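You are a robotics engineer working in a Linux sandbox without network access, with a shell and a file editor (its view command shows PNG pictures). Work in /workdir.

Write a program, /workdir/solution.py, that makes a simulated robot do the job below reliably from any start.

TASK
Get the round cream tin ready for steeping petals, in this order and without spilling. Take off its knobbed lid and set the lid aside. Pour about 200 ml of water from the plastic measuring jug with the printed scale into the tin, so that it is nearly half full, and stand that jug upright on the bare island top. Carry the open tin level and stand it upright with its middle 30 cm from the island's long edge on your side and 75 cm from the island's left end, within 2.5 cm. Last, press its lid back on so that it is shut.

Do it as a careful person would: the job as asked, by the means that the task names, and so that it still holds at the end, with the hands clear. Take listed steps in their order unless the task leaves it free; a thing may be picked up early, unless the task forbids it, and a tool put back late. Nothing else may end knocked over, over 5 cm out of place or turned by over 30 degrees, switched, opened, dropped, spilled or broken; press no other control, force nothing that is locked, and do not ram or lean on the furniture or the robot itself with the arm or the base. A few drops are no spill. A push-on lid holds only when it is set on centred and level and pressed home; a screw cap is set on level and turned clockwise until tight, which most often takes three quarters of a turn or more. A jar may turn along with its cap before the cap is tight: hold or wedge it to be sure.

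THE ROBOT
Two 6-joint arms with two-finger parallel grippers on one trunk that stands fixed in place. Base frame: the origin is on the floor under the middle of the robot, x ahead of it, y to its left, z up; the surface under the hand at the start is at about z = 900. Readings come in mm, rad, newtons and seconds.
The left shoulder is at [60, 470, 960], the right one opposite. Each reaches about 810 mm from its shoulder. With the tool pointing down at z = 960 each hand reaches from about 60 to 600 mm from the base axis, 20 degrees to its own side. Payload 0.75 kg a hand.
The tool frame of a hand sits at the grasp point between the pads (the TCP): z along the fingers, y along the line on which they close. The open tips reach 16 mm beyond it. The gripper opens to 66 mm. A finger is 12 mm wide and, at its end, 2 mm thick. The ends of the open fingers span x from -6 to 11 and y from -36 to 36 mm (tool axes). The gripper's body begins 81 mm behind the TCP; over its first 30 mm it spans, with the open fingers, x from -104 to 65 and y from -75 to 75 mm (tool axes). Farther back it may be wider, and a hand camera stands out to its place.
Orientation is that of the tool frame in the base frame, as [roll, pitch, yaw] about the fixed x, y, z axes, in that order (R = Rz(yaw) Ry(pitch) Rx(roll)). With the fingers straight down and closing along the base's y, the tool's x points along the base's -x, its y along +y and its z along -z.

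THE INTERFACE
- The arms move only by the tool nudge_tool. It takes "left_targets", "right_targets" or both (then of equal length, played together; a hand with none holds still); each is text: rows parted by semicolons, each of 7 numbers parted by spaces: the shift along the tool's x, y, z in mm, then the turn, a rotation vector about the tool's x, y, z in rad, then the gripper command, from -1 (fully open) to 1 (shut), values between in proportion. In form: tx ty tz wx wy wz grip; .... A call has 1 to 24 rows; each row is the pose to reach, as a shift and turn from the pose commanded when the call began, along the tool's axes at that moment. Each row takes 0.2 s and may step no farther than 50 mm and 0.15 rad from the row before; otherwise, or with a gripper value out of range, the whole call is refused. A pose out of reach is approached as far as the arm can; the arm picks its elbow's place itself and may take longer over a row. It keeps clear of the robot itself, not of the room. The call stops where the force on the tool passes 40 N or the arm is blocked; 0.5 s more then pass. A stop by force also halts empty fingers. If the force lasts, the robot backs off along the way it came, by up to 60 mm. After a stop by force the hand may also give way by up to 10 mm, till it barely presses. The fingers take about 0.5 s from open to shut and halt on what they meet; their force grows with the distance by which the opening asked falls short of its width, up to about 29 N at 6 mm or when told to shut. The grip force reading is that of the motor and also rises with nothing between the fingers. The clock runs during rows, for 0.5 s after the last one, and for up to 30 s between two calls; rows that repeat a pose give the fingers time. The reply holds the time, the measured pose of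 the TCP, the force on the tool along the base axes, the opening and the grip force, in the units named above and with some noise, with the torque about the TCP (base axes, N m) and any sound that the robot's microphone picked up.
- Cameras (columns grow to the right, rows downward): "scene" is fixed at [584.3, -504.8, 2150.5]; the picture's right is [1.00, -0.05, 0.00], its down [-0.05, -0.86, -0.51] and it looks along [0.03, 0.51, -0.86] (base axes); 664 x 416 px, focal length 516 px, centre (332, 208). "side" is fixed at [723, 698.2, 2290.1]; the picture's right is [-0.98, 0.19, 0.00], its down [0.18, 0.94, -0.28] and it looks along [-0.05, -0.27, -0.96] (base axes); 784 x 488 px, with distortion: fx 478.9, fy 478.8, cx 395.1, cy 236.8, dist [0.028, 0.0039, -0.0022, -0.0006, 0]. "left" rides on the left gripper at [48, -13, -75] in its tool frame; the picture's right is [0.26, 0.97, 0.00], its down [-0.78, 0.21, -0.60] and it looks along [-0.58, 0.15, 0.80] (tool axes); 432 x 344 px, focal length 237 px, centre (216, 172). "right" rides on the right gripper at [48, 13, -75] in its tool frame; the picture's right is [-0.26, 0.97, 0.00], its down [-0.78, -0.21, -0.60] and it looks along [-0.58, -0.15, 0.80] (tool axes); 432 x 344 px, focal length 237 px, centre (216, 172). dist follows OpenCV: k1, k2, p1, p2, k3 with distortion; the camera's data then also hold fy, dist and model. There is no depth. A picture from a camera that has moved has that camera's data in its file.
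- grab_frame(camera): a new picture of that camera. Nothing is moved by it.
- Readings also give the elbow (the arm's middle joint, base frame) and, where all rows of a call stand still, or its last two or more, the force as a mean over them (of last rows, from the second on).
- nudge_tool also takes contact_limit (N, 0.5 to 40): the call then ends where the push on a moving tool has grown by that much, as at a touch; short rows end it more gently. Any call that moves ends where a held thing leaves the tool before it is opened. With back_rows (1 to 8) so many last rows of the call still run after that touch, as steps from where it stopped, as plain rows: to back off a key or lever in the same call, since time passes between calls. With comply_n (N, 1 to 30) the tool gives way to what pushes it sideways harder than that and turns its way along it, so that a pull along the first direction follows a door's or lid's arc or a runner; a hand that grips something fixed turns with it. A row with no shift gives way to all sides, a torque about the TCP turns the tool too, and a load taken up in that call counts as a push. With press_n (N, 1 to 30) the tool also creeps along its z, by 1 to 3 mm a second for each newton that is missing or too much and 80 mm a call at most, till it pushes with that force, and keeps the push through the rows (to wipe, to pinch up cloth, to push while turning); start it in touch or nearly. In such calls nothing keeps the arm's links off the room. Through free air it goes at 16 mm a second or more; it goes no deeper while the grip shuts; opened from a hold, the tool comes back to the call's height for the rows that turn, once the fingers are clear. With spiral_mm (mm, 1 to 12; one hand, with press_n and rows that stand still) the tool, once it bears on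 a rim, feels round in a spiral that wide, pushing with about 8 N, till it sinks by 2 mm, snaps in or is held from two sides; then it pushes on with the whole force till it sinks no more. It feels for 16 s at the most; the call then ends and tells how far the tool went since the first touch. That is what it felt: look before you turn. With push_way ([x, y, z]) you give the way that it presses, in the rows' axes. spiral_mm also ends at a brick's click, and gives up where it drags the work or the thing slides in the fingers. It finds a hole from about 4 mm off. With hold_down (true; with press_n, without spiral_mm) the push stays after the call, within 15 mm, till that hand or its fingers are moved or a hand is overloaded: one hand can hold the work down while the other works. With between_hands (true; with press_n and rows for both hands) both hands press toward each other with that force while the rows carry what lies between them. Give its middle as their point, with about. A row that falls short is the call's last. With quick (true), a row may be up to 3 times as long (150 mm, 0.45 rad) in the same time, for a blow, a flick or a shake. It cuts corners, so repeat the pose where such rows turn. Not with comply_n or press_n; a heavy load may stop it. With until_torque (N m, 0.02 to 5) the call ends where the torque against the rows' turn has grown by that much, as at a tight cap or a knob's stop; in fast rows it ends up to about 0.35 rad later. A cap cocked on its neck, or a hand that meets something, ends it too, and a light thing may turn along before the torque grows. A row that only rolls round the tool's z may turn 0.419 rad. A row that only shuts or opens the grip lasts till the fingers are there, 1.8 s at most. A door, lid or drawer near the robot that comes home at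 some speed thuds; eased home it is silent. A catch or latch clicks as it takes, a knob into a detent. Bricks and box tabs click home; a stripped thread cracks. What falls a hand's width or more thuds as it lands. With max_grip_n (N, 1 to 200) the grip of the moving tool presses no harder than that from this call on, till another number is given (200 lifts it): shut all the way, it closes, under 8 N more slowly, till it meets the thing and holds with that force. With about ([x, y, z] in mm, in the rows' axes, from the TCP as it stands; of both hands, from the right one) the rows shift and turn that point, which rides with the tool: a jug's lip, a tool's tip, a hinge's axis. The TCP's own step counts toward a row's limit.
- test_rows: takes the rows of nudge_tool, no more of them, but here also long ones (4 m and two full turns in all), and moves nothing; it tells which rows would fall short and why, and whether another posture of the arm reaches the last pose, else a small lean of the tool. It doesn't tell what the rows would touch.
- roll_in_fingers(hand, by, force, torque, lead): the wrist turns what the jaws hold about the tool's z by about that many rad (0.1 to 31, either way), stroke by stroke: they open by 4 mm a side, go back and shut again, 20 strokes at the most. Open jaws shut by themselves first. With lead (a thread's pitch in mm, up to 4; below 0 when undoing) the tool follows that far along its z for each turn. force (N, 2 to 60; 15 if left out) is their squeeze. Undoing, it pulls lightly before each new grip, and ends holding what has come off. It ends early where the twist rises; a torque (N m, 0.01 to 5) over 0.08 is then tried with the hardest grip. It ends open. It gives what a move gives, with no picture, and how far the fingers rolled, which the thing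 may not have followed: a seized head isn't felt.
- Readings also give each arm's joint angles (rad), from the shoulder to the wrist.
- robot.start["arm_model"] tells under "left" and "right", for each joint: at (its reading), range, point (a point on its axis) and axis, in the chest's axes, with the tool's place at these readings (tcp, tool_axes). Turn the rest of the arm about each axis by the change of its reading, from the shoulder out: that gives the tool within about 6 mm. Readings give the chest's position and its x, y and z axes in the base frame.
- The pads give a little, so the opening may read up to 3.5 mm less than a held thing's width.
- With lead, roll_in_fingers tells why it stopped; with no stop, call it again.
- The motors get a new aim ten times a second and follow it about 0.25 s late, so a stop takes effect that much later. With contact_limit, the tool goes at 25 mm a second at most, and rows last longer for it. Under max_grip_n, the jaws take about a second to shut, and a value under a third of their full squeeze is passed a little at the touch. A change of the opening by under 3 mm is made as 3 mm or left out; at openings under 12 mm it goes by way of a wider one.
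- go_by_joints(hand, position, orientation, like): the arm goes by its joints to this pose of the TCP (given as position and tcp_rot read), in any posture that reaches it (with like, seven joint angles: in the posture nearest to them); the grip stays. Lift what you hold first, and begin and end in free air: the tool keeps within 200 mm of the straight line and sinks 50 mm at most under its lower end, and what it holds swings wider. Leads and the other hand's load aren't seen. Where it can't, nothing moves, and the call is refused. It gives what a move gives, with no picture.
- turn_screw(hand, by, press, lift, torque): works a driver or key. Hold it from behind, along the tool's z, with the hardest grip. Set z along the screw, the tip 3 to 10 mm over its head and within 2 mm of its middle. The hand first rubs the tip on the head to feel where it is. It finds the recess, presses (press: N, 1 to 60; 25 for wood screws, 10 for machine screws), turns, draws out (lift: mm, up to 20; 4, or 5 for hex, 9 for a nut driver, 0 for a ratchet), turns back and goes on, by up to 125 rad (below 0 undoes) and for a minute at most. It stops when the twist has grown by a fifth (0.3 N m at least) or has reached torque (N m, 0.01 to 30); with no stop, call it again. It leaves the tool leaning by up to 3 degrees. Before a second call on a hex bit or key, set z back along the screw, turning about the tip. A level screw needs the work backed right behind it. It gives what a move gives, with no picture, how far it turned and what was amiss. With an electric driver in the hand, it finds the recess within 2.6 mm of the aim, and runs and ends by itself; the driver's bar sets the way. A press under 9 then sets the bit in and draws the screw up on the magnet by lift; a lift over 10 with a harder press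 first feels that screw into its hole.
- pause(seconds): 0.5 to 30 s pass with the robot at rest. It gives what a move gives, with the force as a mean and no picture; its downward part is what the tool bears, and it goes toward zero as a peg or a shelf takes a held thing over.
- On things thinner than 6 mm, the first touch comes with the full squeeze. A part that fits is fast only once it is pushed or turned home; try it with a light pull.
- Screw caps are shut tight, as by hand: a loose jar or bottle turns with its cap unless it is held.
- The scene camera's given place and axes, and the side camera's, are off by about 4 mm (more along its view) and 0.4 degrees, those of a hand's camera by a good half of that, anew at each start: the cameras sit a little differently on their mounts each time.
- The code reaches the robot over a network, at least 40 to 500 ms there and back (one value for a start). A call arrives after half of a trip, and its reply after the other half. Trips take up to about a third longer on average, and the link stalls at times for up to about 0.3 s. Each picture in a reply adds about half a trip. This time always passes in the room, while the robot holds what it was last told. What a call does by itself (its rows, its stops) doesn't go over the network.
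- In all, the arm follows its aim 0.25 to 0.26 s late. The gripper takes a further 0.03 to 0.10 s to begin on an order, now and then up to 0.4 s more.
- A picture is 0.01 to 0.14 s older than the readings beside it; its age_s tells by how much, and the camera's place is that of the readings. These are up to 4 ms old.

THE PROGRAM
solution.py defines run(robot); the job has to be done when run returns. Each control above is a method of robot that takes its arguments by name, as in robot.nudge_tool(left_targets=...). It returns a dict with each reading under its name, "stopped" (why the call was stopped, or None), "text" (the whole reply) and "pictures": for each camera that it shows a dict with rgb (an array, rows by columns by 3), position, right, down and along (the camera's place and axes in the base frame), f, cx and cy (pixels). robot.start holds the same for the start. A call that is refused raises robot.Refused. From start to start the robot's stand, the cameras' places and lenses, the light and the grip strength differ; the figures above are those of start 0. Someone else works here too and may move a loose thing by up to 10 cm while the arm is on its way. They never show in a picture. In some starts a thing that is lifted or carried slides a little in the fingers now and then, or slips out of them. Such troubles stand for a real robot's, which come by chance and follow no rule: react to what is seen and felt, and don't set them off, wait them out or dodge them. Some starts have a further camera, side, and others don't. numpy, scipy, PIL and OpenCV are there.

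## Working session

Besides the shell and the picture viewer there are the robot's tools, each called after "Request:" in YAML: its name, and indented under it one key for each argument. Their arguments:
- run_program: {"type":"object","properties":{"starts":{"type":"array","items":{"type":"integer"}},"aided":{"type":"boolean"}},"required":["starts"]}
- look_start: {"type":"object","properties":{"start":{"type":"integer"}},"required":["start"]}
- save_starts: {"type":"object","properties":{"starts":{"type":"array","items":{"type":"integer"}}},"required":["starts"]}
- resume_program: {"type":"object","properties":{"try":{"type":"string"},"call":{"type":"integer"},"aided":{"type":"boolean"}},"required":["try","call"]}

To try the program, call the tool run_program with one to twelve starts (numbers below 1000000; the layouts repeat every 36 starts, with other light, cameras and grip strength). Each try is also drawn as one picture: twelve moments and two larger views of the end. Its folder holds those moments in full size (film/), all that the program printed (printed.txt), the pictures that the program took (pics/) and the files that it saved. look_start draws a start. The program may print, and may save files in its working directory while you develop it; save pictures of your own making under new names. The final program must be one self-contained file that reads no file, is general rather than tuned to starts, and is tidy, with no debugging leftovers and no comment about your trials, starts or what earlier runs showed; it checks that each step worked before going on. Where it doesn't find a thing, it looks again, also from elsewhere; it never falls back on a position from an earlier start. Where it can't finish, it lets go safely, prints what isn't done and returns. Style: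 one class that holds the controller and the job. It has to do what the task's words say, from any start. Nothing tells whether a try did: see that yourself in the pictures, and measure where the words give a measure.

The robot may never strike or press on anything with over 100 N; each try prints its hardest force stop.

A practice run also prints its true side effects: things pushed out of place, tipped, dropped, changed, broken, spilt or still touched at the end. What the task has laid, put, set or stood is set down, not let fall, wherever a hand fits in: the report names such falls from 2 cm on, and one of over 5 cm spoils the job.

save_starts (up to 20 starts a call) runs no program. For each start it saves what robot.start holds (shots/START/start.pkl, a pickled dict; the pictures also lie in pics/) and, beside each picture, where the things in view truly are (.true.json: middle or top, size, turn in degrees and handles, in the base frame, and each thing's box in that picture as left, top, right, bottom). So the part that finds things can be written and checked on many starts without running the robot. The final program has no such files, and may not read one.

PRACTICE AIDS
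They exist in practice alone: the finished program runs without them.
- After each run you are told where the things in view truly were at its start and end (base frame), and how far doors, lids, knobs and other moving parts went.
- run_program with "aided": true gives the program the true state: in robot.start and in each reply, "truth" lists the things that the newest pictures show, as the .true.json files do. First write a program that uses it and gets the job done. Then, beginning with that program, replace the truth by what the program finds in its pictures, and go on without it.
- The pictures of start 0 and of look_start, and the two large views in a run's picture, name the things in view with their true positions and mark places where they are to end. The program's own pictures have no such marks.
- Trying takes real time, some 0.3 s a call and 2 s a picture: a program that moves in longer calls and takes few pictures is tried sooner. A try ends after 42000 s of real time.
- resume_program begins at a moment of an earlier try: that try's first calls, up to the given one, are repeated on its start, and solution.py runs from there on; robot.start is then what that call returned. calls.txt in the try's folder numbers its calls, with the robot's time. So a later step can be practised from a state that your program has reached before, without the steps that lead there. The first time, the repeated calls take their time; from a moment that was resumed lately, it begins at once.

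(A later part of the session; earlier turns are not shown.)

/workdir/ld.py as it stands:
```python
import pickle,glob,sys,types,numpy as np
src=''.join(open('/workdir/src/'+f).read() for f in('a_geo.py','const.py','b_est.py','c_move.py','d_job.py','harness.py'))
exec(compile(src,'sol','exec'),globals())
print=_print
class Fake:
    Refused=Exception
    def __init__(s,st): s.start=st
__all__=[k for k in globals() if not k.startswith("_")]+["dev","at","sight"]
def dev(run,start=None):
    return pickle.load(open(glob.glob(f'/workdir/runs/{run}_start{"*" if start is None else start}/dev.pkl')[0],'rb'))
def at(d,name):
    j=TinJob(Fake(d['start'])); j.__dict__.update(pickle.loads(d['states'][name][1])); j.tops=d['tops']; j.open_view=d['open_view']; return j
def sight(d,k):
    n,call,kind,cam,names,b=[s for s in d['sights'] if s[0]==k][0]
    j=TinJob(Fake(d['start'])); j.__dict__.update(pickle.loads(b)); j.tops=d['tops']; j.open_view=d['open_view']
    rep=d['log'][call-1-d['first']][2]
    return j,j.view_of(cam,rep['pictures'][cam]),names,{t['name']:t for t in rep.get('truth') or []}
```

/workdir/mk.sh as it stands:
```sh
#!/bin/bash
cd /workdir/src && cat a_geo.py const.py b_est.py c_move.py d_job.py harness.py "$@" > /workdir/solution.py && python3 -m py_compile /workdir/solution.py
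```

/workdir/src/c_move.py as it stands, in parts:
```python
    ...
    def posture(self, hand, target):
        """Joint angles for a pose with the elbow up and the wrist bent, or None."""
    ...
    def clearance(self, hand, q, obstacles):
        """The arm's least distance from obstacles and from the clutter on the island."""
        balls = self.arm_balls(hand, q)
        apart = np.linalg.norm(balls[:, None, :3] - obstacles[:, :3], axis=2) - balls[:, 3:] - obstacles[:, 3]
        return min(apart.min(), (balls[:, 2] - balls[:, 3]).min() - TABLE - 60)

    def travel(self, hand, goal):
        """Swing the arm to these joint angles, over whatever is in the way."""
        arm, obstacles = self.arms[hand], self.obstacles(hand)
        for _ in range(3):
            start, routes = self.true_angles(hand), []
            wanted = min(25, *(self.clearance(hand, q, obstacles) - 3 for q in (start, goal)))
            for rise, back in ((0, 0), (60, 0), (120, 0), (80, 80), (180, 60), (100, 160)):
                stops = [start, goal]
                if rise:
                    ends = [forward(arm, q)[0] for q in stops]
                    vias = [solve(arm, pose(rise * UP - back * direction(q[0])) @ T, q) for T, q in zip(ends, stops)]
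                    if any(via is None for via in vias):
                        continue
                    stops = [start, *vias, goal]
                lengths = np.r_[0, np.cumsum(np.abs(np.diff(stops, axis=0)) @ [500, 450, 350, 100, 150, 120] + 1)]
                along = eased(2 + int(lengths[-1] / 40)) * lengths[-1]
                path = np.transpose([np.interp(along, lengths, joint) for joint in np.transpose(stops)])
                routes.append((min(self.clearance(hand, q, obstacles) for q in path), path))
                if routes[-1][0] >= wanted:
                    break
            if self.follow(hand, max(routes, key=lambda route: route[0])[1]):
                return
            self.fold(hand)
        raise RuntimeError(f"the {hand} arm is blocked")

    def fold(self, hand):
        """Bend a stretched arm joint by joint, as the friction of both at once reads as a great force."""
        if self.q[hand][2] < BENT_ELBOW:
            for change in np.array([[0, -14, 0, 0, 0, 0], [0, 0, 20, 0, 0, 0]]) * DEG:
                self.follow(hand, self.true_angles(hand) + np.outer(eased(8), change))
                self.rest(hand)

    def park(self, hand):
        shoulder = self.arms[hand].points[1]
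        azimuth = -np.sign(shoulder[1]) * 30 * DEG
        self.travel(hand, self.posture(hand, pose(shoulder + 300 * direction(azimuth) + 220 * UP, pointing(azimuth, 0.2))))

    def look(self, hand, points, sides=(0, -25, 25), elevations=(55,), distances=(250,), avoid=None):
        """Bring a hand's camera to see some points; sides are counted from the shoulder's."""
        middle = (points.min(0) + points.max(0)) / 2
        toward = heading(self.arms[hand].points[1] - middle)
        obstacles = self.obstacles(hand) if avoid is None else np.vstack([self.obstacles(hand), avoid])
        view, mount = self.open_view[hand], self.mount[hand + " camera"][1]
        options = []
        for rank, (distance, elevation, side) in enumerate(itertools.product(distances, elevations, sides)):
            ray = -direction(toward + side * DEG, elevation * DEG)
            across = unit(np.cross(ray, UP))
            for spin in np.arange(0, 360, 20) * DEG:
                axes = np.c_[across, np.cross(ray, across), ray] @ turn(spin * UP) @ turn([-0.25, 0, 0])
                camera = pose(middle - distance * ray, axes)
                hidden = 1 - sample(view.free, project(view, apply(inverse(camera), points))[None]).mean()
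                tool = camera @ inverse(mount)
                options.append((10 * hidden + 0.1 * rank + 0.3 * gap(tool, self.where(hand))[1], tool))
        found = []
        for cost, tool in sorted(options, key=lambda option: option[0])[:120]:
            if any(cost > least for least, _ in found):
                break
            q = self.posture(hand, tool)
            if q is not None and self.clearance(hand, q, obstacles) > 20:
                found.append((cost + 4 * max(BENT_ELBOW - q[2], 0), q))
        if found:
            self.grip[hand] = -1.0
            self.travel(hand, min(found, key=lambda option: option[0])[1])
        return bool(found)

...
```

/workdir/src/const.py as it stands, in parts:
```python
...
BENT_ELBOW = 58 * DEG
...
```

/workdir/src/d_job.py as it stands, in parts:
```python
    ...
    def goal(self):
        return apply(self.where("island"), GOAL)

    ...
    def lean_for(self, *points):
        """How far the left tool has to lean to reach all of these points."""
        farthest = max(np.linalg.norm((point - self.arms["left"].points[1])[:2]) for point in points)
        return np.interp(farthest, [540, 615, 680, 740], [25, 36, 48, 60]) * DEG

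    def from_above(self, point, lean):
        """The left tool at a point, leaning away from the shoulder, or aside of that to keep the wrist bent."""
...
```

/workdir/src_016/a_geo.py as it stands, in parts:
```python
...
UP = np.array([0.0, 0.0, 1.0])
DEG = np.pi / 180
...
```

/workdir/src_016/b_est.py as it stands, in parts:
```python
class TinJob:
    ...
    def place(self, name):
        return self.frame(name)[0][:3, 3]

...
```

Request:
resume_program:
  try: "016_start6"
  call: 140
  aided: true

```text
start 6: the program ran to its end; ended at 317 s after 11 calls; force stops 2, the hardest at 40 N; side effects: none; picture: runs/017_start6/film.png
truly, at the start (base frame, mm): petal tin middle [410.0, 70.0, 940.0], turned -90.0 degrees; measuring jug middle [410.0, -165.0, 972.0], turned -90.0 degrees; island top top [710.0, 350.0, 900.0], turned -90.0 degrees; lid middle [410.0, 70.0, 988.0], turned -90.0 degrees; rose petal middle [336.0, -574.0, 903.0], turned -19.0 degrees; rose middle [420.0, -566.0, 926.0], turned -106.0 degrees; stem offcut middle [356.0, -620.0, 902.0], turned 175.0 degrees; short rose middle [468.0, -473.0, 932.0], turned -130.0 degrees; rose middle [442.0, -566.0, 925.0], turned -119.0 degrees; rose middle [476.0, -580.0, 942.0], turned -130.0 degrees; rose middle [446.0, -602.0, 920.0], turned -133.0 degrees; rose middle [488.0, -620.0, 929.0], turned -131.0 degrees; rose leaf middle [444.0, -689.0, 902.0], turned -101.0 degrees; rose leaf middle [490.0, -658.0, 902.0], turned 96.0 degrees; rose middle [505.0, -615.0, 928.0], turned -138.0 degrees; rose petal middle [587.0, -448.0, 902.0], turned 149.0 degrees
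truly, at the end (base frame, mm): petal tin middle [561.0, 191.0, 940.0], turned -78.0 degrees; measuring jug middle [427.0, -167.0, 972.0], turned -107.0 degrees; island top top [710.0, 350.0, 900.0], turned -90.0 degrees; lid middle [561.0, 191.0, 988.0], turned -69.0 degrees; rose middle [420.0, -566.0, 926.0], turned -106.0 degrees; short rose middle [468.0, -473.0, 932.0], turned -130.0 degrees; rose middle [476.0, -580.0, 942.0], turned -130.0 degrees; rose middle [442.0, -566.0, 925.0], turned -119.0 degrees; rose leaf middle [540.0, 337.0, 901.0], turned 76.0 degrees; rose leaf middle [545.0, -183.0, 902.0], turned -61.0 degrees; rose middle [446.0, -602.0, 920.0], turned -133.0 degrees; petal bowl middle [630.0, 380.0, 934.0], turned -90.0 degrees; rose petal middle [587.0, -448.0, 902.0], turned 149.0 degrees; rose middle [488.0, -620.0, 929.0], turned -131.0 degrees; rose petal middle [612.0, -404.0, 902.0], turned -4.0 degrees; stem offcut middle [612.0, -222.0, 903.0], turned -124.0 degrees
truly, parts that move: kitchen scale tare button slides from 0 (shut) to 2 (open) mm: -0 at the start, -0 to -0 on the way, -0 at the end; top left island unit drawer slides from 0 (shut) to 475 (open) mm: 0 at the start, 0 to 0 on the way, 0 at the end
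offsets [ 0.6 -0.   0.2 -1.3  1.  -0.9] [-0.1 -0.1  0.2  0.2  1.4 -1.8] real 201
BRIEF jug321 0 0 0 0 jug313 0
```

```bash
cd /workdir && cat runs/017_start6/log.txt | cut -c1-200; sed -n '/== pour/,/== carry_tin/p' runs/016_start6/log.txt | cut -c1-160; python3 - <<'E'
from ld import *
d=dev('017',6)
for n,kw,rep in d['log']: print(n,np.array(rep['right_joint angles'])/DEG,rep['right_force'],(rep['stopped'] or '')[:30])
E
```

```text
  !! call 132 nudge_tool stopped in row 4 (right hand): the force on the tool passed its limit at 40 N (the readings are from after the stop); the commanded pose is now the measured one []
c133 right [ 451.9   57.8 1063.4] err [ 132.1  377.8 -116.5] 35.4deg F [-10.4 -10.8  -3.8] w 66.0
  !! call 134 nudge_tool stopped in row 6 (right hand): the force on the tool passed its limit at 40 N (the readings are from after the stop); the commanded pose is now the measured one []
c135 right [ 443.6   48.1 1115.7] err [  20.    24.7 -103.5] 9.6deg F [-5.8 -7.1 -0.6] w 66.0
c137 right [417.5  16.4 965.2] err [-0.2 -0.3 -4.5] 0.8deg F [5.8 7.2 5.5] w 66.0
c140 right [ 319.2 -319.2 1178.6] err [-0.6  0.8 -1.3] 0.4deg F [8.8 4.9 5. ] w 66.0
offsets [ 0.6 -0.   0.2 -1.3  1.  -0.9] [-0.1 -0.1  0.2  0.2  1.4 -1.8] real 201
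BRIEF jug321 0 0 0 0 jug313 0
== pour call 39 t=89.2
c43 right [ 366.4  -19.3 1099.2] err [ 0.3  1.7 -3.3] 0.3deg F [21.6 22.4 12.4] w 66.0
  #13 c44 fit right ok q=0.97 shown=0.99 tin [408.4  70.3 940. ] tilt 0.0 ERR [-0.6  1.3  0. ] tilt 0
c46 right [ 436.  -275.4 1141.8] err [-0.1 -1.3 -0.5] 0.3deg F [-20.   -2.4  -8.6] w 66.0
  #14 c47 fit right ok q=0.91 shown=0.99 jug [ 407.5 -163.1  972.5] tilt 0.0 yaw 90 ERR [-2.5  1.9  0.5] tilt 0
c49 right [ 315.4 -205.9 1149. ] err [-0.4 -0.8  0.4] 0.3deg F [11.4  9.5 10.2] w 66.0
  #15 c50 fit right ok q=0.84 shown=0.89 jug [ 406.6 -163.8  972.5] tilt 0.0 yaw 90 ERR [-3.4  1.2  0.5] tilt 0
c51 right [ 347.3 -253.5 1148.4] err [0.6 1.  2.5] 0.6deg F [-6.5 -0.4 -6.1] w 66.0
  #16 c52 fit right ok q=0.85 shown=0.93 jug [ 405.9 -164.7  972.5] tilt 0.0 yaw 90 ERR [-4.1  0.3  0.5] tilt 0
  JUG 321 ml level 43.25 step 0.063
  PLAN (np.float64(102.36791915046238), array([  50. ,   -5.7,   55.3, -102.5,   35.9,    1.2]), array([ 72.2,  35.9, 131.1, -83.2,  79.9, 120. ]))
c54 left [ 485.8  146.  1138. ] err [-0.7 -0.2  0.9] 0.3deg F [-20.5   9.1 -10.2] w 65.7
  #17 c55 fit left ok q=0.92 shown=0.88 tin [405.6  69.3 940. ] tilt 0.0 ERR [-3.4  0.3  0. ] tilt 0
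  TIN 0 ml level 14.75 step 0.004 tipped 0.0 spout [   0.2 -149.1  144. ]
c57 right [ 329.7 -245.3 1020.4] err [ 1.4 -0.1  1. ] 0.1deg F [1.5 1.2 7.2] w 66.0
  #18 c58 fit right ok q=0.72 shown=0.27 jug [ 405.3 -165.2  972.5] tilt 0.0 yaw 90 ERR [-4.7 -0.2  0.5] tilt 0
c59 right [ 371.  -246.  1004.3] err [ 0.6 -0.3  0.3] 0.5deg F [ -8.5 -10.4   0.9] w 27.0
  #19 c60 fit right ok q=0.63 shown=0.14 jug [ 405.3 -165.1  972.5] tilt 0.0 yaw 90 ERR [-4.7 -0.1  0.5] tilt 0
c61 right [ 403.6 -245.3  993. ] err [0.4 0.3 1. ] 0.4deg F [-9.3 -7.6  2. ] w 27.0
c62 fingers right 0 -> 9.0
== jug gripped call 62 t=147.8
c63 right [ 404.6 -246.1 1039.7] err [-0.  -0.9  0.9] 0.3deg F [  1.4   1.9 -15.9] w 9.3
  #20 c64 fit side ok q=0.82 shown=0.79 jug [ 412.6 -165.4 1015.8] tilt 5.9 yaw 87 ERR [-2.4  2.6  6.8] tilt 7
  #21 c65 fit scene ok q=0.84 shown=0.87 jug [ 414.  -164.4 1019.3] tilt 6.3 yaw 87 ERR [-1.   3.6  9.3] tilt 7
  #22 c66 fit left ok q=0.92 shown=0.88 tin [405.4  68.5 940. ] tilt 0.0 ERR [-3.6 -0.5  0. ] tilt 0
  TIN 0 ml level 21.75 step 0.005 tipped 5.8 spout [  10.5 -141.   181.8]
c67 right [ 457.  -182.6 1014.5] err [ 0.7 -1.3  1.4] 0.3deg F [-12.4  -9.5  -3. ] w 9.6
c68 right [ 444.7 -128.2 1087.8] err [-0.1  0.5 -2.1] 0.4deg F [ -8.6 -17.   -7.4] w 9.6
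  #23 c69 fit left ok q=0.94 shown=0.88 tin [405.4  68.6 940. ] tilt 0.0 ERR [-3.6 -0.4  0. ] tilt 0
  TIN 0 ml level 22.25 step 0.004 tipped 40.5 spout [  7.2 -32.3 122.1]
  #24 c70 fit left ok q=0.92 shown=0.29 jug [ 436.4  -79.3 1021.7] tilt 41.0 yaw 102 ERR [-3.6  2.7  2.7] tilt 41
  #25 c71 fit side ok q=0.90 shown=0.87 jug [ 435.9  -81.3 1020.8] tilt 40.8 yaw 102 ERR [-4.1  0.7  1.8] tilt 41
  #26 c72 fit scene ok q=0.76 shown=0.88 jug [ 435.9  -81.2 1021.1] tilt 40.8 yaw 102 ERR [-4.1 -0.2  2.1] tilt 41
c73 right [ 438.4  -87.4 1108.2] err [ 0.4 -0.2 -1.6] 0.4deg F [ -8.  -19.4  -8.7] w 9.3
  #27 c74 fit left ok q=0.95 shown=0.89 tin [404.8  68.  940. ] tilt 0.0 ERR [-4.2 -1.   0. ] tilt 0
  #28 c74 fit left ok q=0.93 shown=0.31 jug [ 432.6  -57.4 1030.6] tilt 54.3 yaw 103 ERR [-4.4  0.6  1.6] tilt 54
  TIN 0 ml level 16.75 step 0.005 tipped 54.3 spout [  4.6 -20.2 103.3]
c75 right [ 444.4 -116.2 1092. ] err [ 0.4 -0.2 -3.2] 0.6deg F [ 9.1 20.8 -4.1] w 9.3
c76 right [ 456.1 -177.6 1019.9] err [-1.4  0.2 -1.1] 0.5deg F [-0.7  2.9  2.6] w 9.3
c77 right [ 404.7 -246.3 1021.8] err [ 0.4  0.2 -1.2] 0.8deg F [13.2 12.7 -8.3] w 9.3
  #29 c78 fit side ok q=0.89 shown=0.80 jug [ 405.7 -164.7  999.9] tilt 0.5 yaw 91 ERR [-4.3  0.3  0.9] tilt 1
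  #30 c79 fit scene ok q=0.84 shown=0.85 jug [ 406.3 -164.5 1000.8] tilt 0.7 yaw 90 ERR [-3.7  0.5  1.8] tilt 1
c80 right [ 403.3 -247.1 1005.7] err [-0.3 -0.1  0.7] 0.4deg F [ 2.5 -0.6  3.7] w 9.3
c81 right [ 404.6 -246.   994.8] err [1.  1.1 5.8] 0.8deg F [0.1 1.  8.5] w 9.3
c82 fingers right 27 -> 27.3
c83 right [ 352.8 -251.9 1071. ] err [-0.5 -0.7  1. ] 0.3deg F [  3.2   0.3 -10.9] w 27.3
c85 right [ 369.1 -241.1 1158.5] err [ 0.5 -1.8  0.5] 0.6deg F [-15.4  -8.9 -15.2] w 66.0
  #31 c86 fit right ok q=0.85 shown=0.99 jug [ 405.2 -166.7  972.5] tilt 0.0 yaw 91 ERR [-3.8 -2.7  0.5] tilt 0
  JUG 313 ml level 41.75 step 0.060
c87 right [ 321.7 -320.2 1179.2] err [ 1.9 -0.2 -0.7] 0.6deg F [11.9  7.3 13.1] w 66.0
  #32 c88 fit left ok q=0.95 shown=0.89 tin [404.7  68.2 940. ] tilt 0.0 ERR [-4.3 -0.8  0. ] tilt 0
  TIN 0 ml level 63.75 step 0.005 tipped -0.0 spout [  -0.4 -149.8  144. ]
== carry_tin call 87 t=195.7
go_by_joints [50.8 44.8  0.  26.9  9.9 69.4 -0.8] [-3.9, -4.7, 1.5] 
go_by_joints [50.8 44.8  0.  26.9  9.9 69.4 -0.8] [-5.0, -5.8, 1.5] 
nudge_tool [50.6 44.3  0.  27.8  9.9 69.6 -0.5] [-3.6, -4.0, -1.5] stopped in row 4 (right hand):
go_by_joints [50.6 44.6  0.  28.3  9.9 69.4 -0.5] [-10.4, -10.8, -3.8] 
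nudge_tool [50.7 38.7  0.  29.2  9.7 69.3 -0.4] [-10.7, -13.4, -7.2] stopped in row 6 (right hand):
go_by_joints [50.7 39.   0.  29.9  9.6 68.9 -0.4] [-5.8, -7.1, -0.6] 
go_by_joints [50.7 39.1  0.  31.2  9.7 68.3 -0.5] [1.9, 1.9, 5.7] 
nudge_tool [50.7 39.7  0.  50.7  9.6 69.  -0.4] [5.8, 7.2, 5.5] 
go_by_joints [50.7 40.   0.  50.8  9.6 69.2 -0.4] [-3.2, -4.8, 3.5] 
nudge_tool [ 30.3 -14.4   0.   83.   -0.1  98.5   2.1] [11.5, 8.7, 11.9] 
nudge_tool [ 30.2 -14.5   0.   83.1  -0.1  98.9   2.1] [8.8, 4.9, 5.0] 
```

```bash
cd /workdir && python3 - <<'E'
def sub(f,a,b,n=1):
    s=open(f).read(); assert s.count(a)>=1,(f,a); open(f,'w').write(s.replace(a,b,n))
C='src/c_move.py'
s=open(C).read()
i=s.index('            self.fold(hand)\n'); s=s.replace('            self.fold(hand)\n','')
i=s.index('    def fold('); k=s.index('    def park(')
s=s[:i]+s[k:]
s=s.replace("if q is not None and self.clearance(hand, q, obstacles) > 20:","if q is not None and q[2] > 0.7 * BENT_ELBOW and self.clearance(hand, q, obstacles) > 20:")
open(C,'w').write(s)
E
python3 - <<'E'
from ld import *
for s in (6,5):
    d=dev('016',s); j=at(d,'carry_tin'); g=j.goal(); t=j.place('tin'); l=j.place('lid')
    print(s,g,t,l,j.lean_for(g)/DEG,j.lean_for(t)/DEG)
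    for lean in (25,30,36,42,48,54):
        out=[]
        for p in (g+145*UP,g+88*UP,t+150*UP,l+37*UP):
            q=j.posture('left',j.from_above(p,lean*DEG)); out.append(None if q is None else (q[2:5]/DEG).round().astype(int).tolist())
        print('  ',lean,out)
E
```

```text
6 [544.6 196.8 900. ] [404.7  68.2 900. ] [370.8 307.6 900. ] 27.394518397761857 25.0
   25 [[64, 0, 68], [74, 0, 57], [73, 0, 65], [130, 0, 36]]
   30 [[71, 0, 59], [80, 0, 49], [79, 0, 57], [134, 0, 29]]
   36 [[79, 0, 49], [87, 0, 39], [86, 0, 48], [134, 43, 36]]
   42 [[86, 0, 39], [93, 0, 29], [92, 0, 38], [137, 57, 35]]
   48 [[92, 0, 30], [91, 48, 40], [98, 0, 29], [141, 71, 36]]
   54 [[89, 51, 43], [96, 61, 37], [100, 46, 32], [144, 85, 39]]
5 [548.2  90.5 900. ] [410.2 -30.1 900. ] [318.5 155.6 900. ] 36.617459571107034 35.34191977749114
   25 [[31, 0, 81], [49, 0, 67], [36, 0, 80], [118, 0, 37]]
   30 [[45, 0, 69], [58, 0, 58], [48, 0, 69], [123, 0, 30]]
   36 [[57, 0, 57], [67, 0, 47], [59, 0, 57], [125, 35, 29]]
   42 [[66, 0, 46], [74, 0, 36], [68, 0, 46], [127, 55, 34]]
   48 [[74, 0, 36], [80, 21, 28], [75, 0, 35], [130, 70, 34]]
   54 [[79, 23, 28], [83, 48, 29], [81, 24, 28], [133, 85, 36]]
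```

```bash
cd /workdir && ./mk.sh
```

```text
(no output)
```

Request:
run_program:
  starts: [12,13,14,15,16,17,18,19,20,21]
  aided: true

```text
start 12: the program ran to its end; ended at 369 s after 149 calls; force stops 1, the hardest at 40 N; side effects: none; picture: runs/018_start12/film.png
truly, at the start (base frame, mm): petal tin middle [410.0, 70.0, 940.0], turned -90.0 degrees; measuring jug middle [410.0, -165.0, 972.0], turned -90.0 degrees; island top top [710.0, 350.0, 900.0], turned -90.0 degrees; lid middle [410.0, 70.0, 988.0], turned -90.0 degrees; rose petal middle [336.0, -574.0, 903.0], turned -19.0 degrees; rose middle [420.0, -566.0, 926.0], turned -106.0 degrees; stem offcut middle [356.0, -620.0, 902.0], turned 175.0 degrees; short rose middle [468.0, -473.0, 932.0], turned -130.0 degrees; rose middle [442.0, -566.0, 925.0], turned -119.0 degrees; rose middle [476.0, -580.0, 942.0], turned -130.0 degrees; rose middle [446.0, -602.0, 920.0], turned -133.0 degrees; rose middle [488.0, -620.0, 929.0], turned -131.0 degrees; rose leaf middle [444.0, -689.0, 902.0], turned -101.0 degrees; rose leaf middle [490.0, -658.0, 902.0], turned 96.0 degrees; rose middle [505.0, -615.0, 928.0], turned -138.0 degrees; rose petal middle [587.0, -448.0, 902.0], turned 149.0 degrees
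truly, at the end (base frame, mm): petal tin middle [555.0, 200.0, 940.0], turned -77.0 degrees; measuring jug middle [410.0, -160.0, 972.0], turned -90.0 degrees; island top top [710.0, 350.0, 900.0], turned -90.0 degrees; lid middle [555.0, 200.0, 988.0], turned -69.0 degrees; rose middle [420.0, -566.0, 926.0], turned -106.0 degrees; short rose middle [468.0, -473.0, 932.0], turned -130.0 degrees; rose middle [476.0, -580.0, 942.0], turned -130.0 degrees; rose leaf middle [540.0, 337.0, 901.0], turned 76.0 degrees; rose middle [442.0, -566.0, 925.0], turned -119.0 degrees; rose petal middle [336.0, -574.0, 903.0], turned -19.0 degrees; rose middle [446.0, -602.0, 920.0], turned -133.0 degrees; rose leaf middle [545.0, -183.0, 902.0], turned -61.0 degrees; petal bowl middle [630.0, 380.0, 934.0], turned -90.0 degrees; rose petal middle [587.0, -448.0, 902.0], turned 149.0 degrees; rose middle [488.0, -620.0, 929.0], turned -131.0 degrees; rose petal middle [612.0, -404.0, 902.0], turned -4.0 degrees
truly, parts that move: kitchen scale tare button slides from 0 (shut) to 2 (open) mm: -0 at the start, -0 to -0 on the way, -0 at the end
done
offsets [ 0.7  0.4 -0.  -2.3  1.1  3.9] [ 0.5  0.6 -0.4 -1.3  1.  -1.6] real 2877
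BRIEF jug329 0 0 0 0 0 116 195 jug164 191

start 13: the program ran to its end; ended at 299 s after 145 calls; force stops 1, the hardest at 40 N; side effects: none; picture: runs/018_start13/film.png
truly, at the start (base frame, mm): petal tin middle [410.0, 70.0, 940.0], turned -90.0 degrees; measuring jug middle [410.0, -165.0, 972.0], turned -90.0 degrees; island top top [710.0, 350.0, 900.0], turned -90.0 degrees; lid middle [410.0, 70.0, 988.0], turned -90.0 degrees; rose petal middle [336.0, -574.0, 903.0], turned -19.0 degrees; rose middle [420.0, -566.0, 926.0], turned -106.0 degrees; stem offcut middle [356.0, -620.0, 902.0], turned 175.0 degrees; short rose middle [468.0, -473.0, 932.0], turned -130.0 degrees; rose middle [442.0, -566.0, 925.0], turned -119.0 degrees; rose middle [476.0, -580.0, 942.0], turned -130.0 degrees; rose middle [446.0, -602.0, 920.0], turned -133.0 degrees; rose middle [488.0, -620.0, 929.0], turned -131.0 degrees; rose leaf middle [444.0, -689.0, 902.0], turned -101.0 degrees; rose leaf middle [490.0, -658.0, 902.0], turned 96.0 degrees; rose middle [505.0, -615.0, 928.0], turned -138.0 degrees; rose petal middle [587.0, -448.0, 902.0], turned 149.0 degrees
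truly, at the end (base frame, mm): petal tin middle [548.0, 196.0, 940.0], turned -78.0 degrees; measuring jug middle [408.0, -160.0, 972.0], turned -90.0 degrees; island top top [710.0, 350.0, 900.0], turned -90.0 degrees; lid middle [548.0, 196.0, 988.0], turned -72.0 degrees; rose middle [420.0, -566.0, 926.0], turned -106.0 degrees; short rose middle [468.0, -473.0, 932.0], turned -130.0 degrees; rose leaf middle [540.0, 337.0, 901.0], turned 76.0 degrees; rose middle [476.0, -580.0, 942.0], turned -130.0 degrees; rose middle [442.0, -566.0, 925.0], turned -119.0 degrees; rose middle [446.0, -602.0, 920.0], turned -133.0 degrees; rose leaf middle [545.0, -183.0, 902.0], turned -61.0 degrees; petal bowl middle [630.0, 380.0, 934.0], turned -90.0 degrees; rose petal middle [587.0, -448.0, 902.0], turned 149.0 degrees; rose middle [488.0, -620.0, 929.0], turned -131.0 degrees; rose petal middle [612.0, -404.0, 902.0], turned -4.0 degrees; stem offcut middle [612.0, -222.0, 903.0], turned -124.0 degrees
done
offsets [-1.  -0.3  0.5  2.7  0.7 -6. ] [ 1.3 -0.2  0.5 -2.7 -0.8  2.6] real 2900
BRIEF jug313 0 0 0 0 64 122 164 219 jug111 212

start 14: the program ran to its end; ended at 305 s after 141 calls; force stops 1, the hardest at 40 N; side effects: none; picture: runs/018_start14/film.png
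truly, at the start (base frame, mm): petal tin middle [410.0, -30.0, 940.0], turned -90.0 degrees; measuring jug middle [410.0, -265.0, 972.0], turned -90.0 degrees; island top top [710.0, 250.0, 900.0], turned -90.0 degrees; lid middle [410.0, -30.0, 988.0], turned -90.0 degrees; rose middle [420.0, -666.0, 926.0], turned -106.0 degrees; bud vase middle [400.0, 650.0, 975.0], turned -90.0 degrees; short rose middle [468.0, -573.0, 932.0], turned -130.0 degrees; rose petal middle [336.0, -674.0, 903.0], turned -19.0 degrees; rose middle [442.0, -666.0, 925.0], turned -119.0 degrees; rose middle [476.0, -680.0, 942.0], turned -130.0 degrees; rose middle [446.0, -702.0, 920.0], turned -133.0 degrees; gift card middle [580.0, 480.0, 900.0], turned -86.0 degrees; rose middle [488.0, -720.0, 929.0], turned -131.0 degrees; rose petal middle [587.0, -548.0, 902.0], turned 149.0 degrees; rose leaf middle [545.0, -283.0, 902.0], turned -61.0 degrees; rose middle [505.0, -715.0, 928.0], turned -138.0 degrees
truly, at the end (base frame, mm): petal tin middle [552.0, 95.0, 940.0], turned -81.0 degrees; measuring jug middle [412.0, -264.0, 972.0], turned -91.0 degrees; island top top [710.0, 250.0, 900.0], turned -90.0 degrees; lid middle [552.0, 95.0, 988.0], turned -74.0 degrees; rose leaf middle [545.0, -283.0, 902.0], turned -61.0 degrees; rose leaf middle [540.0, 237.0, 901.0], turned 76.0 degrees; rose middle [420.0, -666.0, 926.0], turned -106.0 degrees; short rose middle [468.0, -573.0, 932.0], turned -130.0 degrees; rose petal middle [568.0, -184.0, 903.0], turned 19.0 degrees; petal bowl middle [630.0, 280.0, 934.0], turned -90.0 degrees; stem offcut middle [612.0, -322.0, 903.0], turned -124.0 degrees; rose middle [476.0, -680.0, 942.0], turned -130.0 degrees; rose middle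 [442.0, -666.0, 925.0], turned -119.0 degrees; gift card middle [580.0, 480.0, 900.0], turned -86.0 degrees; stem offcut middle [530.0, -87.0, 903.0], turned 59.0 degrees; bud vase middle [400.0, 650.0, 975.0], turned -90.0 degrees
truly, parts that move: top left island unit drawer slides from 0 (shut) to 475 (open) mm: 0 at the start, 0 to 0 on the way, 0 at the end
done
offsets [ 0.7 -0.   0.1 -0.8 -0.1  1.9] [ 1.1  0.   0.  -3.7  1.1  2.7] real 2949
BRIEF jug329 0 0 0 0 0 112 0 233 jug96 240

start 15: the program ran to its end; ended at 297 s after 150 calls; force stops 0; side effects: none; picture: runs/018_start15/film.png
truly, at the start (base frame, mm): petal tin middle [410.0, 70.0, 940.0], turned -90.0 degrees; measuring jug middle [410.0, -165.0, 972.0], turned -90.0 degrees; island top top [710.0, 350.0, 900.0], turned -90.0 degrees; lid middle [410.0, 70.0, 988.0], turned -90.0 degrees; rose petal middle [336.0, -574.0, 903.0], turned -19.0 degrees; rose middle [420.0, -566.0, 926.0], turned -106.0 degrees; short rose middle [468.0, -473.0, 932.0], turned -130.0 degrees; stem offcut middle [356.0, -620.0, 902.0], turned 175.0 degrees; rose middle [442.0, -566.0, 925.0], turned -119.0 degrees; rose middle [476.0, -580.0, 942.0], turned -130.0 degrees; rose middle [446.0, -602.0, 920.0], turned -133.0 degrees; rose middle [488.0, -620.0, 929.0], turned -131.0 degrees; rose leaf middle [444.0, -689.0, 902.0], turned -101.0 degrees; rose leaf middle [490.0, -658.0, 902.0], turned 96.0 degrees; rose middle [505.0, -615.0, 928.0], turned -138.0 degrees; rose petal middle [587.0, -448.0, 902.0], turned 149.0 degrees
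truly, at the end (base frame, mm): petal tin middle [551.0, 187.0, 940.0], turned -76.0 degrees; measuring jug middle [409.0, -162.0, 972.0], turned -90.0 degrees; island top top [710.0, 350.0, 900.0], turned -90.0 degrees; lid middle [551.0, 187.0, 988.0], turned -74.0 degrees; rose middle [420.0, -566.0, 926.0], turned -106.0 degrees; short rose middle [468.0, -473.0, 932.0], turned -130.0 degrees; rose middle [476.0, -580.0, 942.0], turned -130.0 degrees; rose middle [442.0, -566.0, 925.0], turned -119.0 degrees; rose leaf middle [540.0, 337.0, 901.0], turned 76.0 degrees; rose petal middle [336.0, -574.0, 903.0], turned -19.0 degrees; rose middle [446.0, -602.0, 920.0], turned -133.0 degrees; rose leaf middle [545.0, -183.0, 902.0], turned -61.0 degrees; petal bowl middle [630.0, 380.0, 934.0], turned -90.0 degrees; rose petal middle [587.0, -448.0, 902.0], turned 149.0 degrees; rose middle [488.0, -620.0, 929.0], turned -131.0 degrees; rose petal middle [612.0, -404.0, 902.0], turned -4.0 degrees
truly, parts that move: kitchen scale tare button slides from 0 (shut) to 2 (open) mm: -0 at the start, -0 to -0 on the way, -0 at the end
done
offsets [-0.7 -0.2  0.2  1.6 -0.7  2.3] [-1.6 -0.6  0.4  4.9 -1.   0.5] real 3054
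BRIEF jug321 0 0 0 0 0 105 174 188 209 jug111 212

start 16: the program ran to its end; ended at 336 s after 146 calls; force stops 0; side effects: none; picture: runs/018_start16/film.png
truly, at the start (base frame, mm): petal tin middle [410.0, 70.0, 940.0], turned -90.0 degrees; measuring jug middle [410.0, -165.0, 972.0], turned -90.0 degrees; island top top [710.0, 350.0, 900.0], turned -90.0 degrees; lid middle [410.0, 70.0, 988.0], turned -90.0 degrees; rose petal middle [336.0, -574.0, 903.0], turned -19.0 degrees; rose middle [420.0, -566.0, 926.0], turned -106.0 degrees; stem offcut middle [356.0, -620.0, 902.0], turned 175.0 degrees; short rose middle [468.0, -473.0, 932.0], turned -130.0 degrees; rose middle [442.0, -566.0, 925.0], turned -119.0 degrees; rose middle [476.0, -580.0, 942.0], turned -130.0 degrees; rose middle [446.0, -602.0, 920.0], turned -133.0 degrees; rose middle [488.0, -620.0, 929.0], turned -131.0 degrees; rose leaf middle [490.0, -658.0, 902.0], turned 96.0 degrees; rose middle [505.0, -615.0, 928.0], turned -138.0 degrees; rose petal middle [587.0, -448.0, 902.0], turned 149.0 degrees; rose leaf middle [547.0, -622.0, 901.0], turned -46.0 degrees
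truly, at the end (base frame, mm): petal tin middle [551.0, 197.0, 940.0], turned -79.0 degrees; measuring jug middle [409.0, -163.0, 972.0], turned -90.0 degrees; island top top [710.0, 350.0, 900.0], turned -90.0 degrees; lid middle [551.0, 197.0, 988.0], turned -71.0 degrees; rose middle [420.0, -566.0, 926.0], turned -106.0 degrees; short rose middle [468.0, -473.0, 932.0], turned -130.0 degrees; rose middle [476.0, -580.0, 942.0], turned -130.0 degrees; rose middle [442.0, -566.0, 925.0], turned -119.0 degrees; rose leaf middle [540.0, 337.0, 901.0], turned 76.0 degrees; rose middle [446.0, -602.0, 920.0], turned -133.0 degrees; rose leaf middle [545.0, -183.0, 902.0], turned -61.0 degrees; rose petal middle [587.0, -448.0, 902.0], turned 149.0 degrees; petal bowl middle [630.0, 380.0, 934.0], turned -90.0 degrees; rose middle [488.0, -620.0, 929.0], turned -131.0 degrees; rose petal middle [612.0, -404.0, 902.0], turned -4.0 degrees; stem offcut middle [612.0, -222.0, 903.0], turned -124.0 degrees
truly, parts that move: kitchen scale tare button slides from 0 (shut) to 2 (open) mm: -0 at the start, -0 to -0 on the way, -0 at the end; top left island unit drawer slides from 0 (shut) to 475 (open) mm: 0 at the start, 0 to 0 on the way, 0 at the end
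done
offsets [-0.6 -0.1  0.2  1.5 -0.1  0.5] [-0.4 -0.4  0.7  0.7 -0.8 -1.5] real 3047
BRIEF jug321 0 0 0 0 0 0 181 205 jug126 202

start 17: the program ran to its end; ended at 297 s after 160 calls; force stops 0; side effects: none; picture: runs/018_start17/film.png
truly, at the start (base frame, mm): petal tin middle [410.0, -30.0, 940.0], turned -90.0 degrees; measuring jug middle [410.0, -265.0, 972.0], turned -90.0 degrees; island top top [710.0, 250.0, 900.0], turned -90.0 degrees; lid middle [410.0, -30.0, 988.0], turned -90.0 degrees; rose middle [420.0, -666.0, 926.0], turned -106.0 degrees; short rose middle [468.0, -573.0, 932.0], turned -130.0 degrees; rose petal middle [336.0, -674.0, 903.0], turned -19.0 degrees; rose middle [442.0, -666.0, 925.0], turned -119.0 degrees; rose middle [476.0, -680.0, 942.0], turned -130.0 degrees; rose middle [446.0, -702.0, 920.0], turned -133.0 degrees; stem offcut middle [356.0, -720.0, 902.0], turned 175.0 degrees; rose middle [488.0, -720.0, 929.0], turned -131.0 degrees; rose petal middle [587.0, -548.0, 902.0], turned 149.0 degrees; rose leaf middle [545.0, -283.0, 902.0], turned -61.0 degrees; rose middle [505.0, -715.0, 928.0], turned -138.0 degrees; rose petal middle [612.0, -504.0, 902.0], turned -4.0 degrees
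truly, at the end (base frame, mm): petal tin middle [556.0, 95.0, 940.0], turned -85.0 degrees; measuring jug middle [410.0, -262.0, 972.0], turned -88.0 degrees; island top top [710.0, 250.0, 900.0], turned -90.0 degrees; lid middle [556.0, 95.0, 988.0], turned -73.0 degrees; rose leaf middle [545.0, -283.0, 902.0], turned -61.0 degrees; rose leaf middle [540.0, 237.0, 901.0], turned 76.0 degrees; rose middle [420.0, -666.0, 926.0], turned -106.0 degrees; short rose middle [468.0, -573.0, 932.0], turned -130.0 degrees; rose petal middle [568.0, -184.0, 903.0], turned 19.0 degrees; petal bowl middle [630.0, 280.0, 934.0], turned -90.0 degrees; stem offcut middle [612.0, -322.0, 903.0], turned -124.0 degrees; rose middle [476.0, -680.0, 942.0], turned -130.0 degrees; rose middle [442.0, -666.0, 925.0], turned -119.0 degrees; gift card middle [580.0, 480.0, 900.0], turned -86.0 degrees; bud vase middle [400.0, 650.0, 975.0], turned -90.0 degrees; rose petal middle [612.0, -504.0, 902.0], turned -4.0 degrees
truly, parts that move: kitchen scale tare button slides from 0 (shut) to 2 (open) mm: -0 at the start, -0 to -0 on the way, -0 at the end
done
offsets [ 0.7  0.   0.2 -1.   1.2  3.3] [-0.  -0.3  0.8 -0.2  1.3  3.7] real 2940
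BRIEF jug321 0 0 0 0 0 119 164 202 jug133 209

start 18: the program ran to its end; ended at 295 s after 145 calls; force stops 1, the hardest at 40 N; side effects: none; picture: runs/018_start18/film.png
truly, at the start (base frame, mm): petal tin middle [410.0, 70.0, 940.0], turned -90.0 degrees; measuring jug middle [410.0, -165.0, 972.0], turned -90.0 degrees; island top top [710.0, 350.0, 900.0], turned -90.0 degrees; lid middle [410.0, 70.0, 988.0], turned -90.0 degrees; rose petal middle [336.0, -574.0, 903.0], turned -19.0 degrees; rose middle [420.0, -566.0, 926.0], turned -106.0 degrees; stem offcut middle [356.0, -620.0, 902.0], turned 175.0 degrees; short rose middle [468.0, -473.0, 932.0], turned -130.0 degrees; rose middle [442.0, -566.0, 925.0], turned -119.0 degrees; rose middle [476.0, -580.0, 942.0], turned -130.0 degrees; rose middle [446.0, -602.0, 920.0], turned -133.0 degrees; rose middle [488.0, -620.0, 929.0], turned -131.0 degrees; rose leaf middle [444.0, -689.0, 902.0], turned -101.0 degrees; rose leaf middle [490.0, -658.0, 902.0], turned 96.0 degrees; rose middle [505.0, -615.0, 928.0], turned -138.0 degrees; rose petal middle [587.0, -448.0, 902.0], turned 149.0 degrees
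truly, at the end (base frame, mm): petal tin middle [552.0, 202.0, 940.0], turned -78.0 degrees; measuring jug middle [414.0, -159.0, 972.0], turned -89.0 degrees; island top top [710.0, 350.0, 900.0], turned -90.0 degrees; lid middle [552.0, 202.0, 988.0], turned -70.0 degrees; rose middle [420.0, -566.0, 926.0], turned -106.0 degrees; short rose middle [468.0, -473.0, 932.0], turned -130.0 degrees; rose middle [476.0, -580.0, 942.0], turned -130.0 degrees; rose leaf middle [540.0, 337.0, 901.0], turned 76.0 degrees; rose middle [442.0, -566.0, 925.0], turned -119.0 degrees; rose leaf middle [545.0, -183.0, 902.0], turned -61.0 degrees; rose middle [446.0, -602.0, 920.0], turned -133.0 degrees; petal bowl middle [630.0, 380.0, 934.0], turned -90.0 degrees; rose petal middle [587.0, -448.0, 902.0], turned 149.0 degrees; rose middle [488.0, -620.0, 929.0], turned -131.0 degrees; rose petal middle [612.0, -404.0, 902.0], turned -4.0 degrees; stem offcut middle [612.0, -222.0, 903.0], turned -124.0 degrees
done
offsets [ 1.3  0.3 -0.3 -3.9 -0.9 -1.9] [ 1.2  0.3 -0.4 -3.4 -0.3 -0.1] real 2904
BRIEF jug321 0 0 0 0 0 122 154 195 jug126 212

start 19: the program ran to its end; ended at 315 s after 145 calls; force stops 0; side effects: none; picture: runs/018_start19/film.png
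truly, at the start (base frame, mm): petal tin middle [410.0, 70.0, 940.0], turned -90.0 degrees; measuring jug middle [410.0, -165.0, 972.0], turned -90.0 degrees; island top top [710.0, 350.0, 900.0], turned -90.0 degrees; lid middle [410.0, 70.0, 988.0], turned -90.0 degrees; rose petal middle [336.0, -574.0, 903.0], turned -19.0 degrees; rose middle [420.0, -566.0, 926.0], turned -106.0 degrees; short rose middle [468.0, -473.0, 932.0], turned -130.0 degrees; rose middle [442.0, -566.0, 925.0], turned -119.0 degrees; rose middle [476.0, -580.0, 942.0], turned -130.0 degrees; rose middle [446.0, -602.0, 920.0], turned -133.0 degrees; rose middle [488.0, -620.0, 929.0], turned -131.0 degrees; rose leaf middle [444.0, -689.0, 902.0], turned -101.0 degrees; rose leaf middle [490.0, -658.0, 902.0], turned 96.0 degrees; rose leaf middle [540.0, 337.0, 901.0], turned 76.0 degrees; rose middle [505.0, -615.0, 928.0], turned -138.0 degrees; rose petal middle [587.0, -448.0, 902.0], turned 149.0 degrees
truly, at the end (base frame, mm): petal tin middle [558.0, 199.0, 940.0], turned -80.0 degrees; measuring jug middle [412.0, -163.0, 972.0], turned -91.0 degrees; island top top [710.0, 350.0, 900.0], turned -90.0 degrees; lid middle [558.0, 199.0, 988.0], turned -68.0 degrees; rose middle [420.0, -566.0, 926.0], turned -106.0 degrees; short rose middle [468.0, -473.0, 932.0], turned -130.0 degrees; rose middle [476.0, -580.0, 942.0], turned -130.0 degrees; rose middle [442.0, -566.0, 925.0], turned -119.0 degrees; rose leaf middle [540.0, 337.0, 901.0], turned 76.0 degrees; rose leaf middle [545.0, -183.0, 902.0], turned -61.0 degrees; rose middle [446.0, -602.0, 920.0], turned -133.0 degrees; rose petal middle [587.0, -448.0, 902.0], turned 149.0 degrees; rose middle [488.0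, -620.0, 929.0], turned -131.0 degrees; rose petal middle [612.0, -404.0, 902.0], turned -4.0 degrees; stem offcut middle [612.0, -222.0, 903.0], turned -124.0 degrees; petal bowl middle [630.0, 380.0, 934.0], turned -90.0 degrees
truly, parts that move: kitchen scale tare button slides from 0 (shut) to 2 (open) mm: -0 at the start, -0 to -0 on the way, -0 at the end
done
offsets [ 0.9 -0.2  0.5 -0.8 -2.4  0. ] [-1.1  0.  -0.3  1.   2.6  1.7] real 3087
BRIEF jug321 0 0 0 0 0 116 174 195 jug126 205

start 20: the program ran to its end; ended at 312 s after 144 calls; force stops 1, the hardest at 40 N; side effects: none; picture: runs/018_start20/film.png
truly, at the start (base frame, mm): petal tin middle [410.0, -30.0, 940.0], turned -90.0 degrees; measuring jug middle [410.0, -265.0, 972.0], turned -90.0 degrees; island top top [710.0, 250.0, 900.0], turned -90.0 degrees; lid middle [410.0, -30.0, 988.0], turned -90.0 degrees; rose leaf middle [540.0, 237.0, 901.0], turned 76.0 degrees; rose petal middle [568.0, -184.0, 903.0], turned 19.0 degrees; rose leaf middle [572.0, -41.0, 901.0], turned -27.0 degrees; rose leaf middle [545.0, -284.0, 902.0], turned -61.0 degrees
truly, at the end (base frame, mm): petal tin middle [557.0, 95.0, 940.0], turned -73.0 degrees; measuring jug middle [412.0, -261.0, 972.0], turned -91.0 degrees; island top top [710.0, 250.0, 900.0], turned -90.0 degrees; lid middle [557.0, 95.0, 988.0], turned -72.0 degrees; rose leaf middle [540.0, 237.0, 901.0], turned 76.0 degrees; rose leaf middle [545.0, -284.0, 902.0], turned -61.0 degrees; rose middle [420.0, -666.0, 926.0], turned -106.0 degrees; short rose middle [468.0, -573.0, 932.0], turned -130.0 degrees; petal bowl middle [630.0, 280.0, 934.0], turned -90.0 degrees; rose petal middle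 [568.0, -184.0, 903.0], turned 19.0 degrees; stem offcut middle [612.0, -322.0, 903.0], turned -124.0 degrees; rose middle [476.0, -681.0, 942.0], turned -130.0 degrees; gift card middle [580.0, 480.0, 900.0], turned -86.0 degrees; rose middle [441.0, -666.0, 925.0], turned -119.0 degrees; bud vase middle [400.0, 650.0, 975.0], turned -90.0 degrees; rose petal middle [612.0, -504.0, 902.0], turned -4.0 degrees
truly, parts that move: kitchen scale tare button slides from 0 (shut) to 2 (open) mm: -0 at the start, -0 to -0 on the way, -0 at the end
done
offsets [-1.5 -0.5  0.8  2.7  1.9 -0.9] [-0.2 -0.7  1.3  2.3 -2.1  1. ] real 3074
BRIEF jug321 0 0 0 0 0 0 0 0 309 jug608 312

start 21: the program ran to its end; ended at 313 s after 146 calls; force stops 0; side effects: none; picture: runs/018_start21/film.png
truly, at the start (base frame, mm): petal tin middle [410.0, 70.0, 940.0], turned -90.0 degrees; measuring jug middle [410.0, -165.0, 972.0], turned -90.0 degrees; island top top [710.0, 350.0, 900.0], turned -90.0 degrees; lid middle [410.0, 70.0, 988.0], turned -90.0 degrees; rose petal middle [336.0, -574.0, 903.0], turned -19.0 degrees; rose middle [420.0, -566.0, 926.0], turned -106.0 degrees; stem offcut middle [356.0, -620.0, 902.0], turned 175.0 degrees; short rose middle [468.0, -473.0, 932.0], turned -130.0 degrees; rose middle [442.0, -566.0, 925.0], turned -119.0 degrees; rose middle [476.0, -580.0, 942.0], turned -130.0 degrees; rose middle [446.0, -602.0, 920.0], turned -133.0 degrees; rose middle [488.0, -620.0, 929.0], turned -131.0 degrees; rose middle [505.0, -615.0, 928.0], turned -138.0 degrees; rose leaf middle [547.0, -622.0, 901.0], turned -46.0 degrees; rose leaf middle [569.0, -610.0, 901.0], turned -23.0 degrees; rose leaf middle [540.0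, 337.0, 901.0], turned 76.0 degrees
truly, at the end (base frame, mm): petal tin middle [556.0, 195.0, 940.0], turned -78.0 degrees; measuring jug middle [410.0, -163.0, 972.0], turned -90.0 degrees; island top top [710.0, 350.0, 900.0], turned -90.0 degrees; lid middle [556.0, 195.0, 988.0], turned -66.0 degrees; rose middle [420.0, -566.0, 926.0], turned -106.0 degrees; short rose middle [468.0, -473.0, 932.0], turned -130.0 degrees; rose middle [476.0, -580.0, 942.0], turned -130.0 degrees; rose middle [442.0, -566.0, 925.0], turned -119.0 degrees; rose leaf middle [540.0, 337.0, 901.0], turned 76.0 degrees; rose middle [446.0, -602.0, 920.0], turned -133.0 degrees; rose leaf middle [545.0, -183.0, 902.0], turned -61.0 degrees; rose petal middle [587.0, -448.0, 902.0], turned 149.0 degrees; rose middle [488.0, -620.0, 929.0], turned -131.0 degrees; petal bowl middle [630.0, 380.0, 934.0], turned -90.0 degrees; rose petal middle [612.0, -404.0, 902.0], turned -4.0 degrees; stem offcut middle [612.0, -222.0, 903.0], turned -124.0 degrees
truly, parts that move: kitchen scale tare button slides from 0 (shut) to 2 (open) mm: -0 at the start, -0 to -0 on the way, -0 at the end; top left island unit drawer slides from 0 (shut) to 475 (open) mm: 0 at the start, 0 to 0 on the way, 0 at the end
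done
offsets [ 1.5  0.2 -0.3 -3.9 -0.3 -2.1] [-0.1  0.1 -0.1  0.6 -0.3 -2.5] real 3123
BRIEF jug321 0 0 0 0 0 0 147 185 212 jug118 216
```

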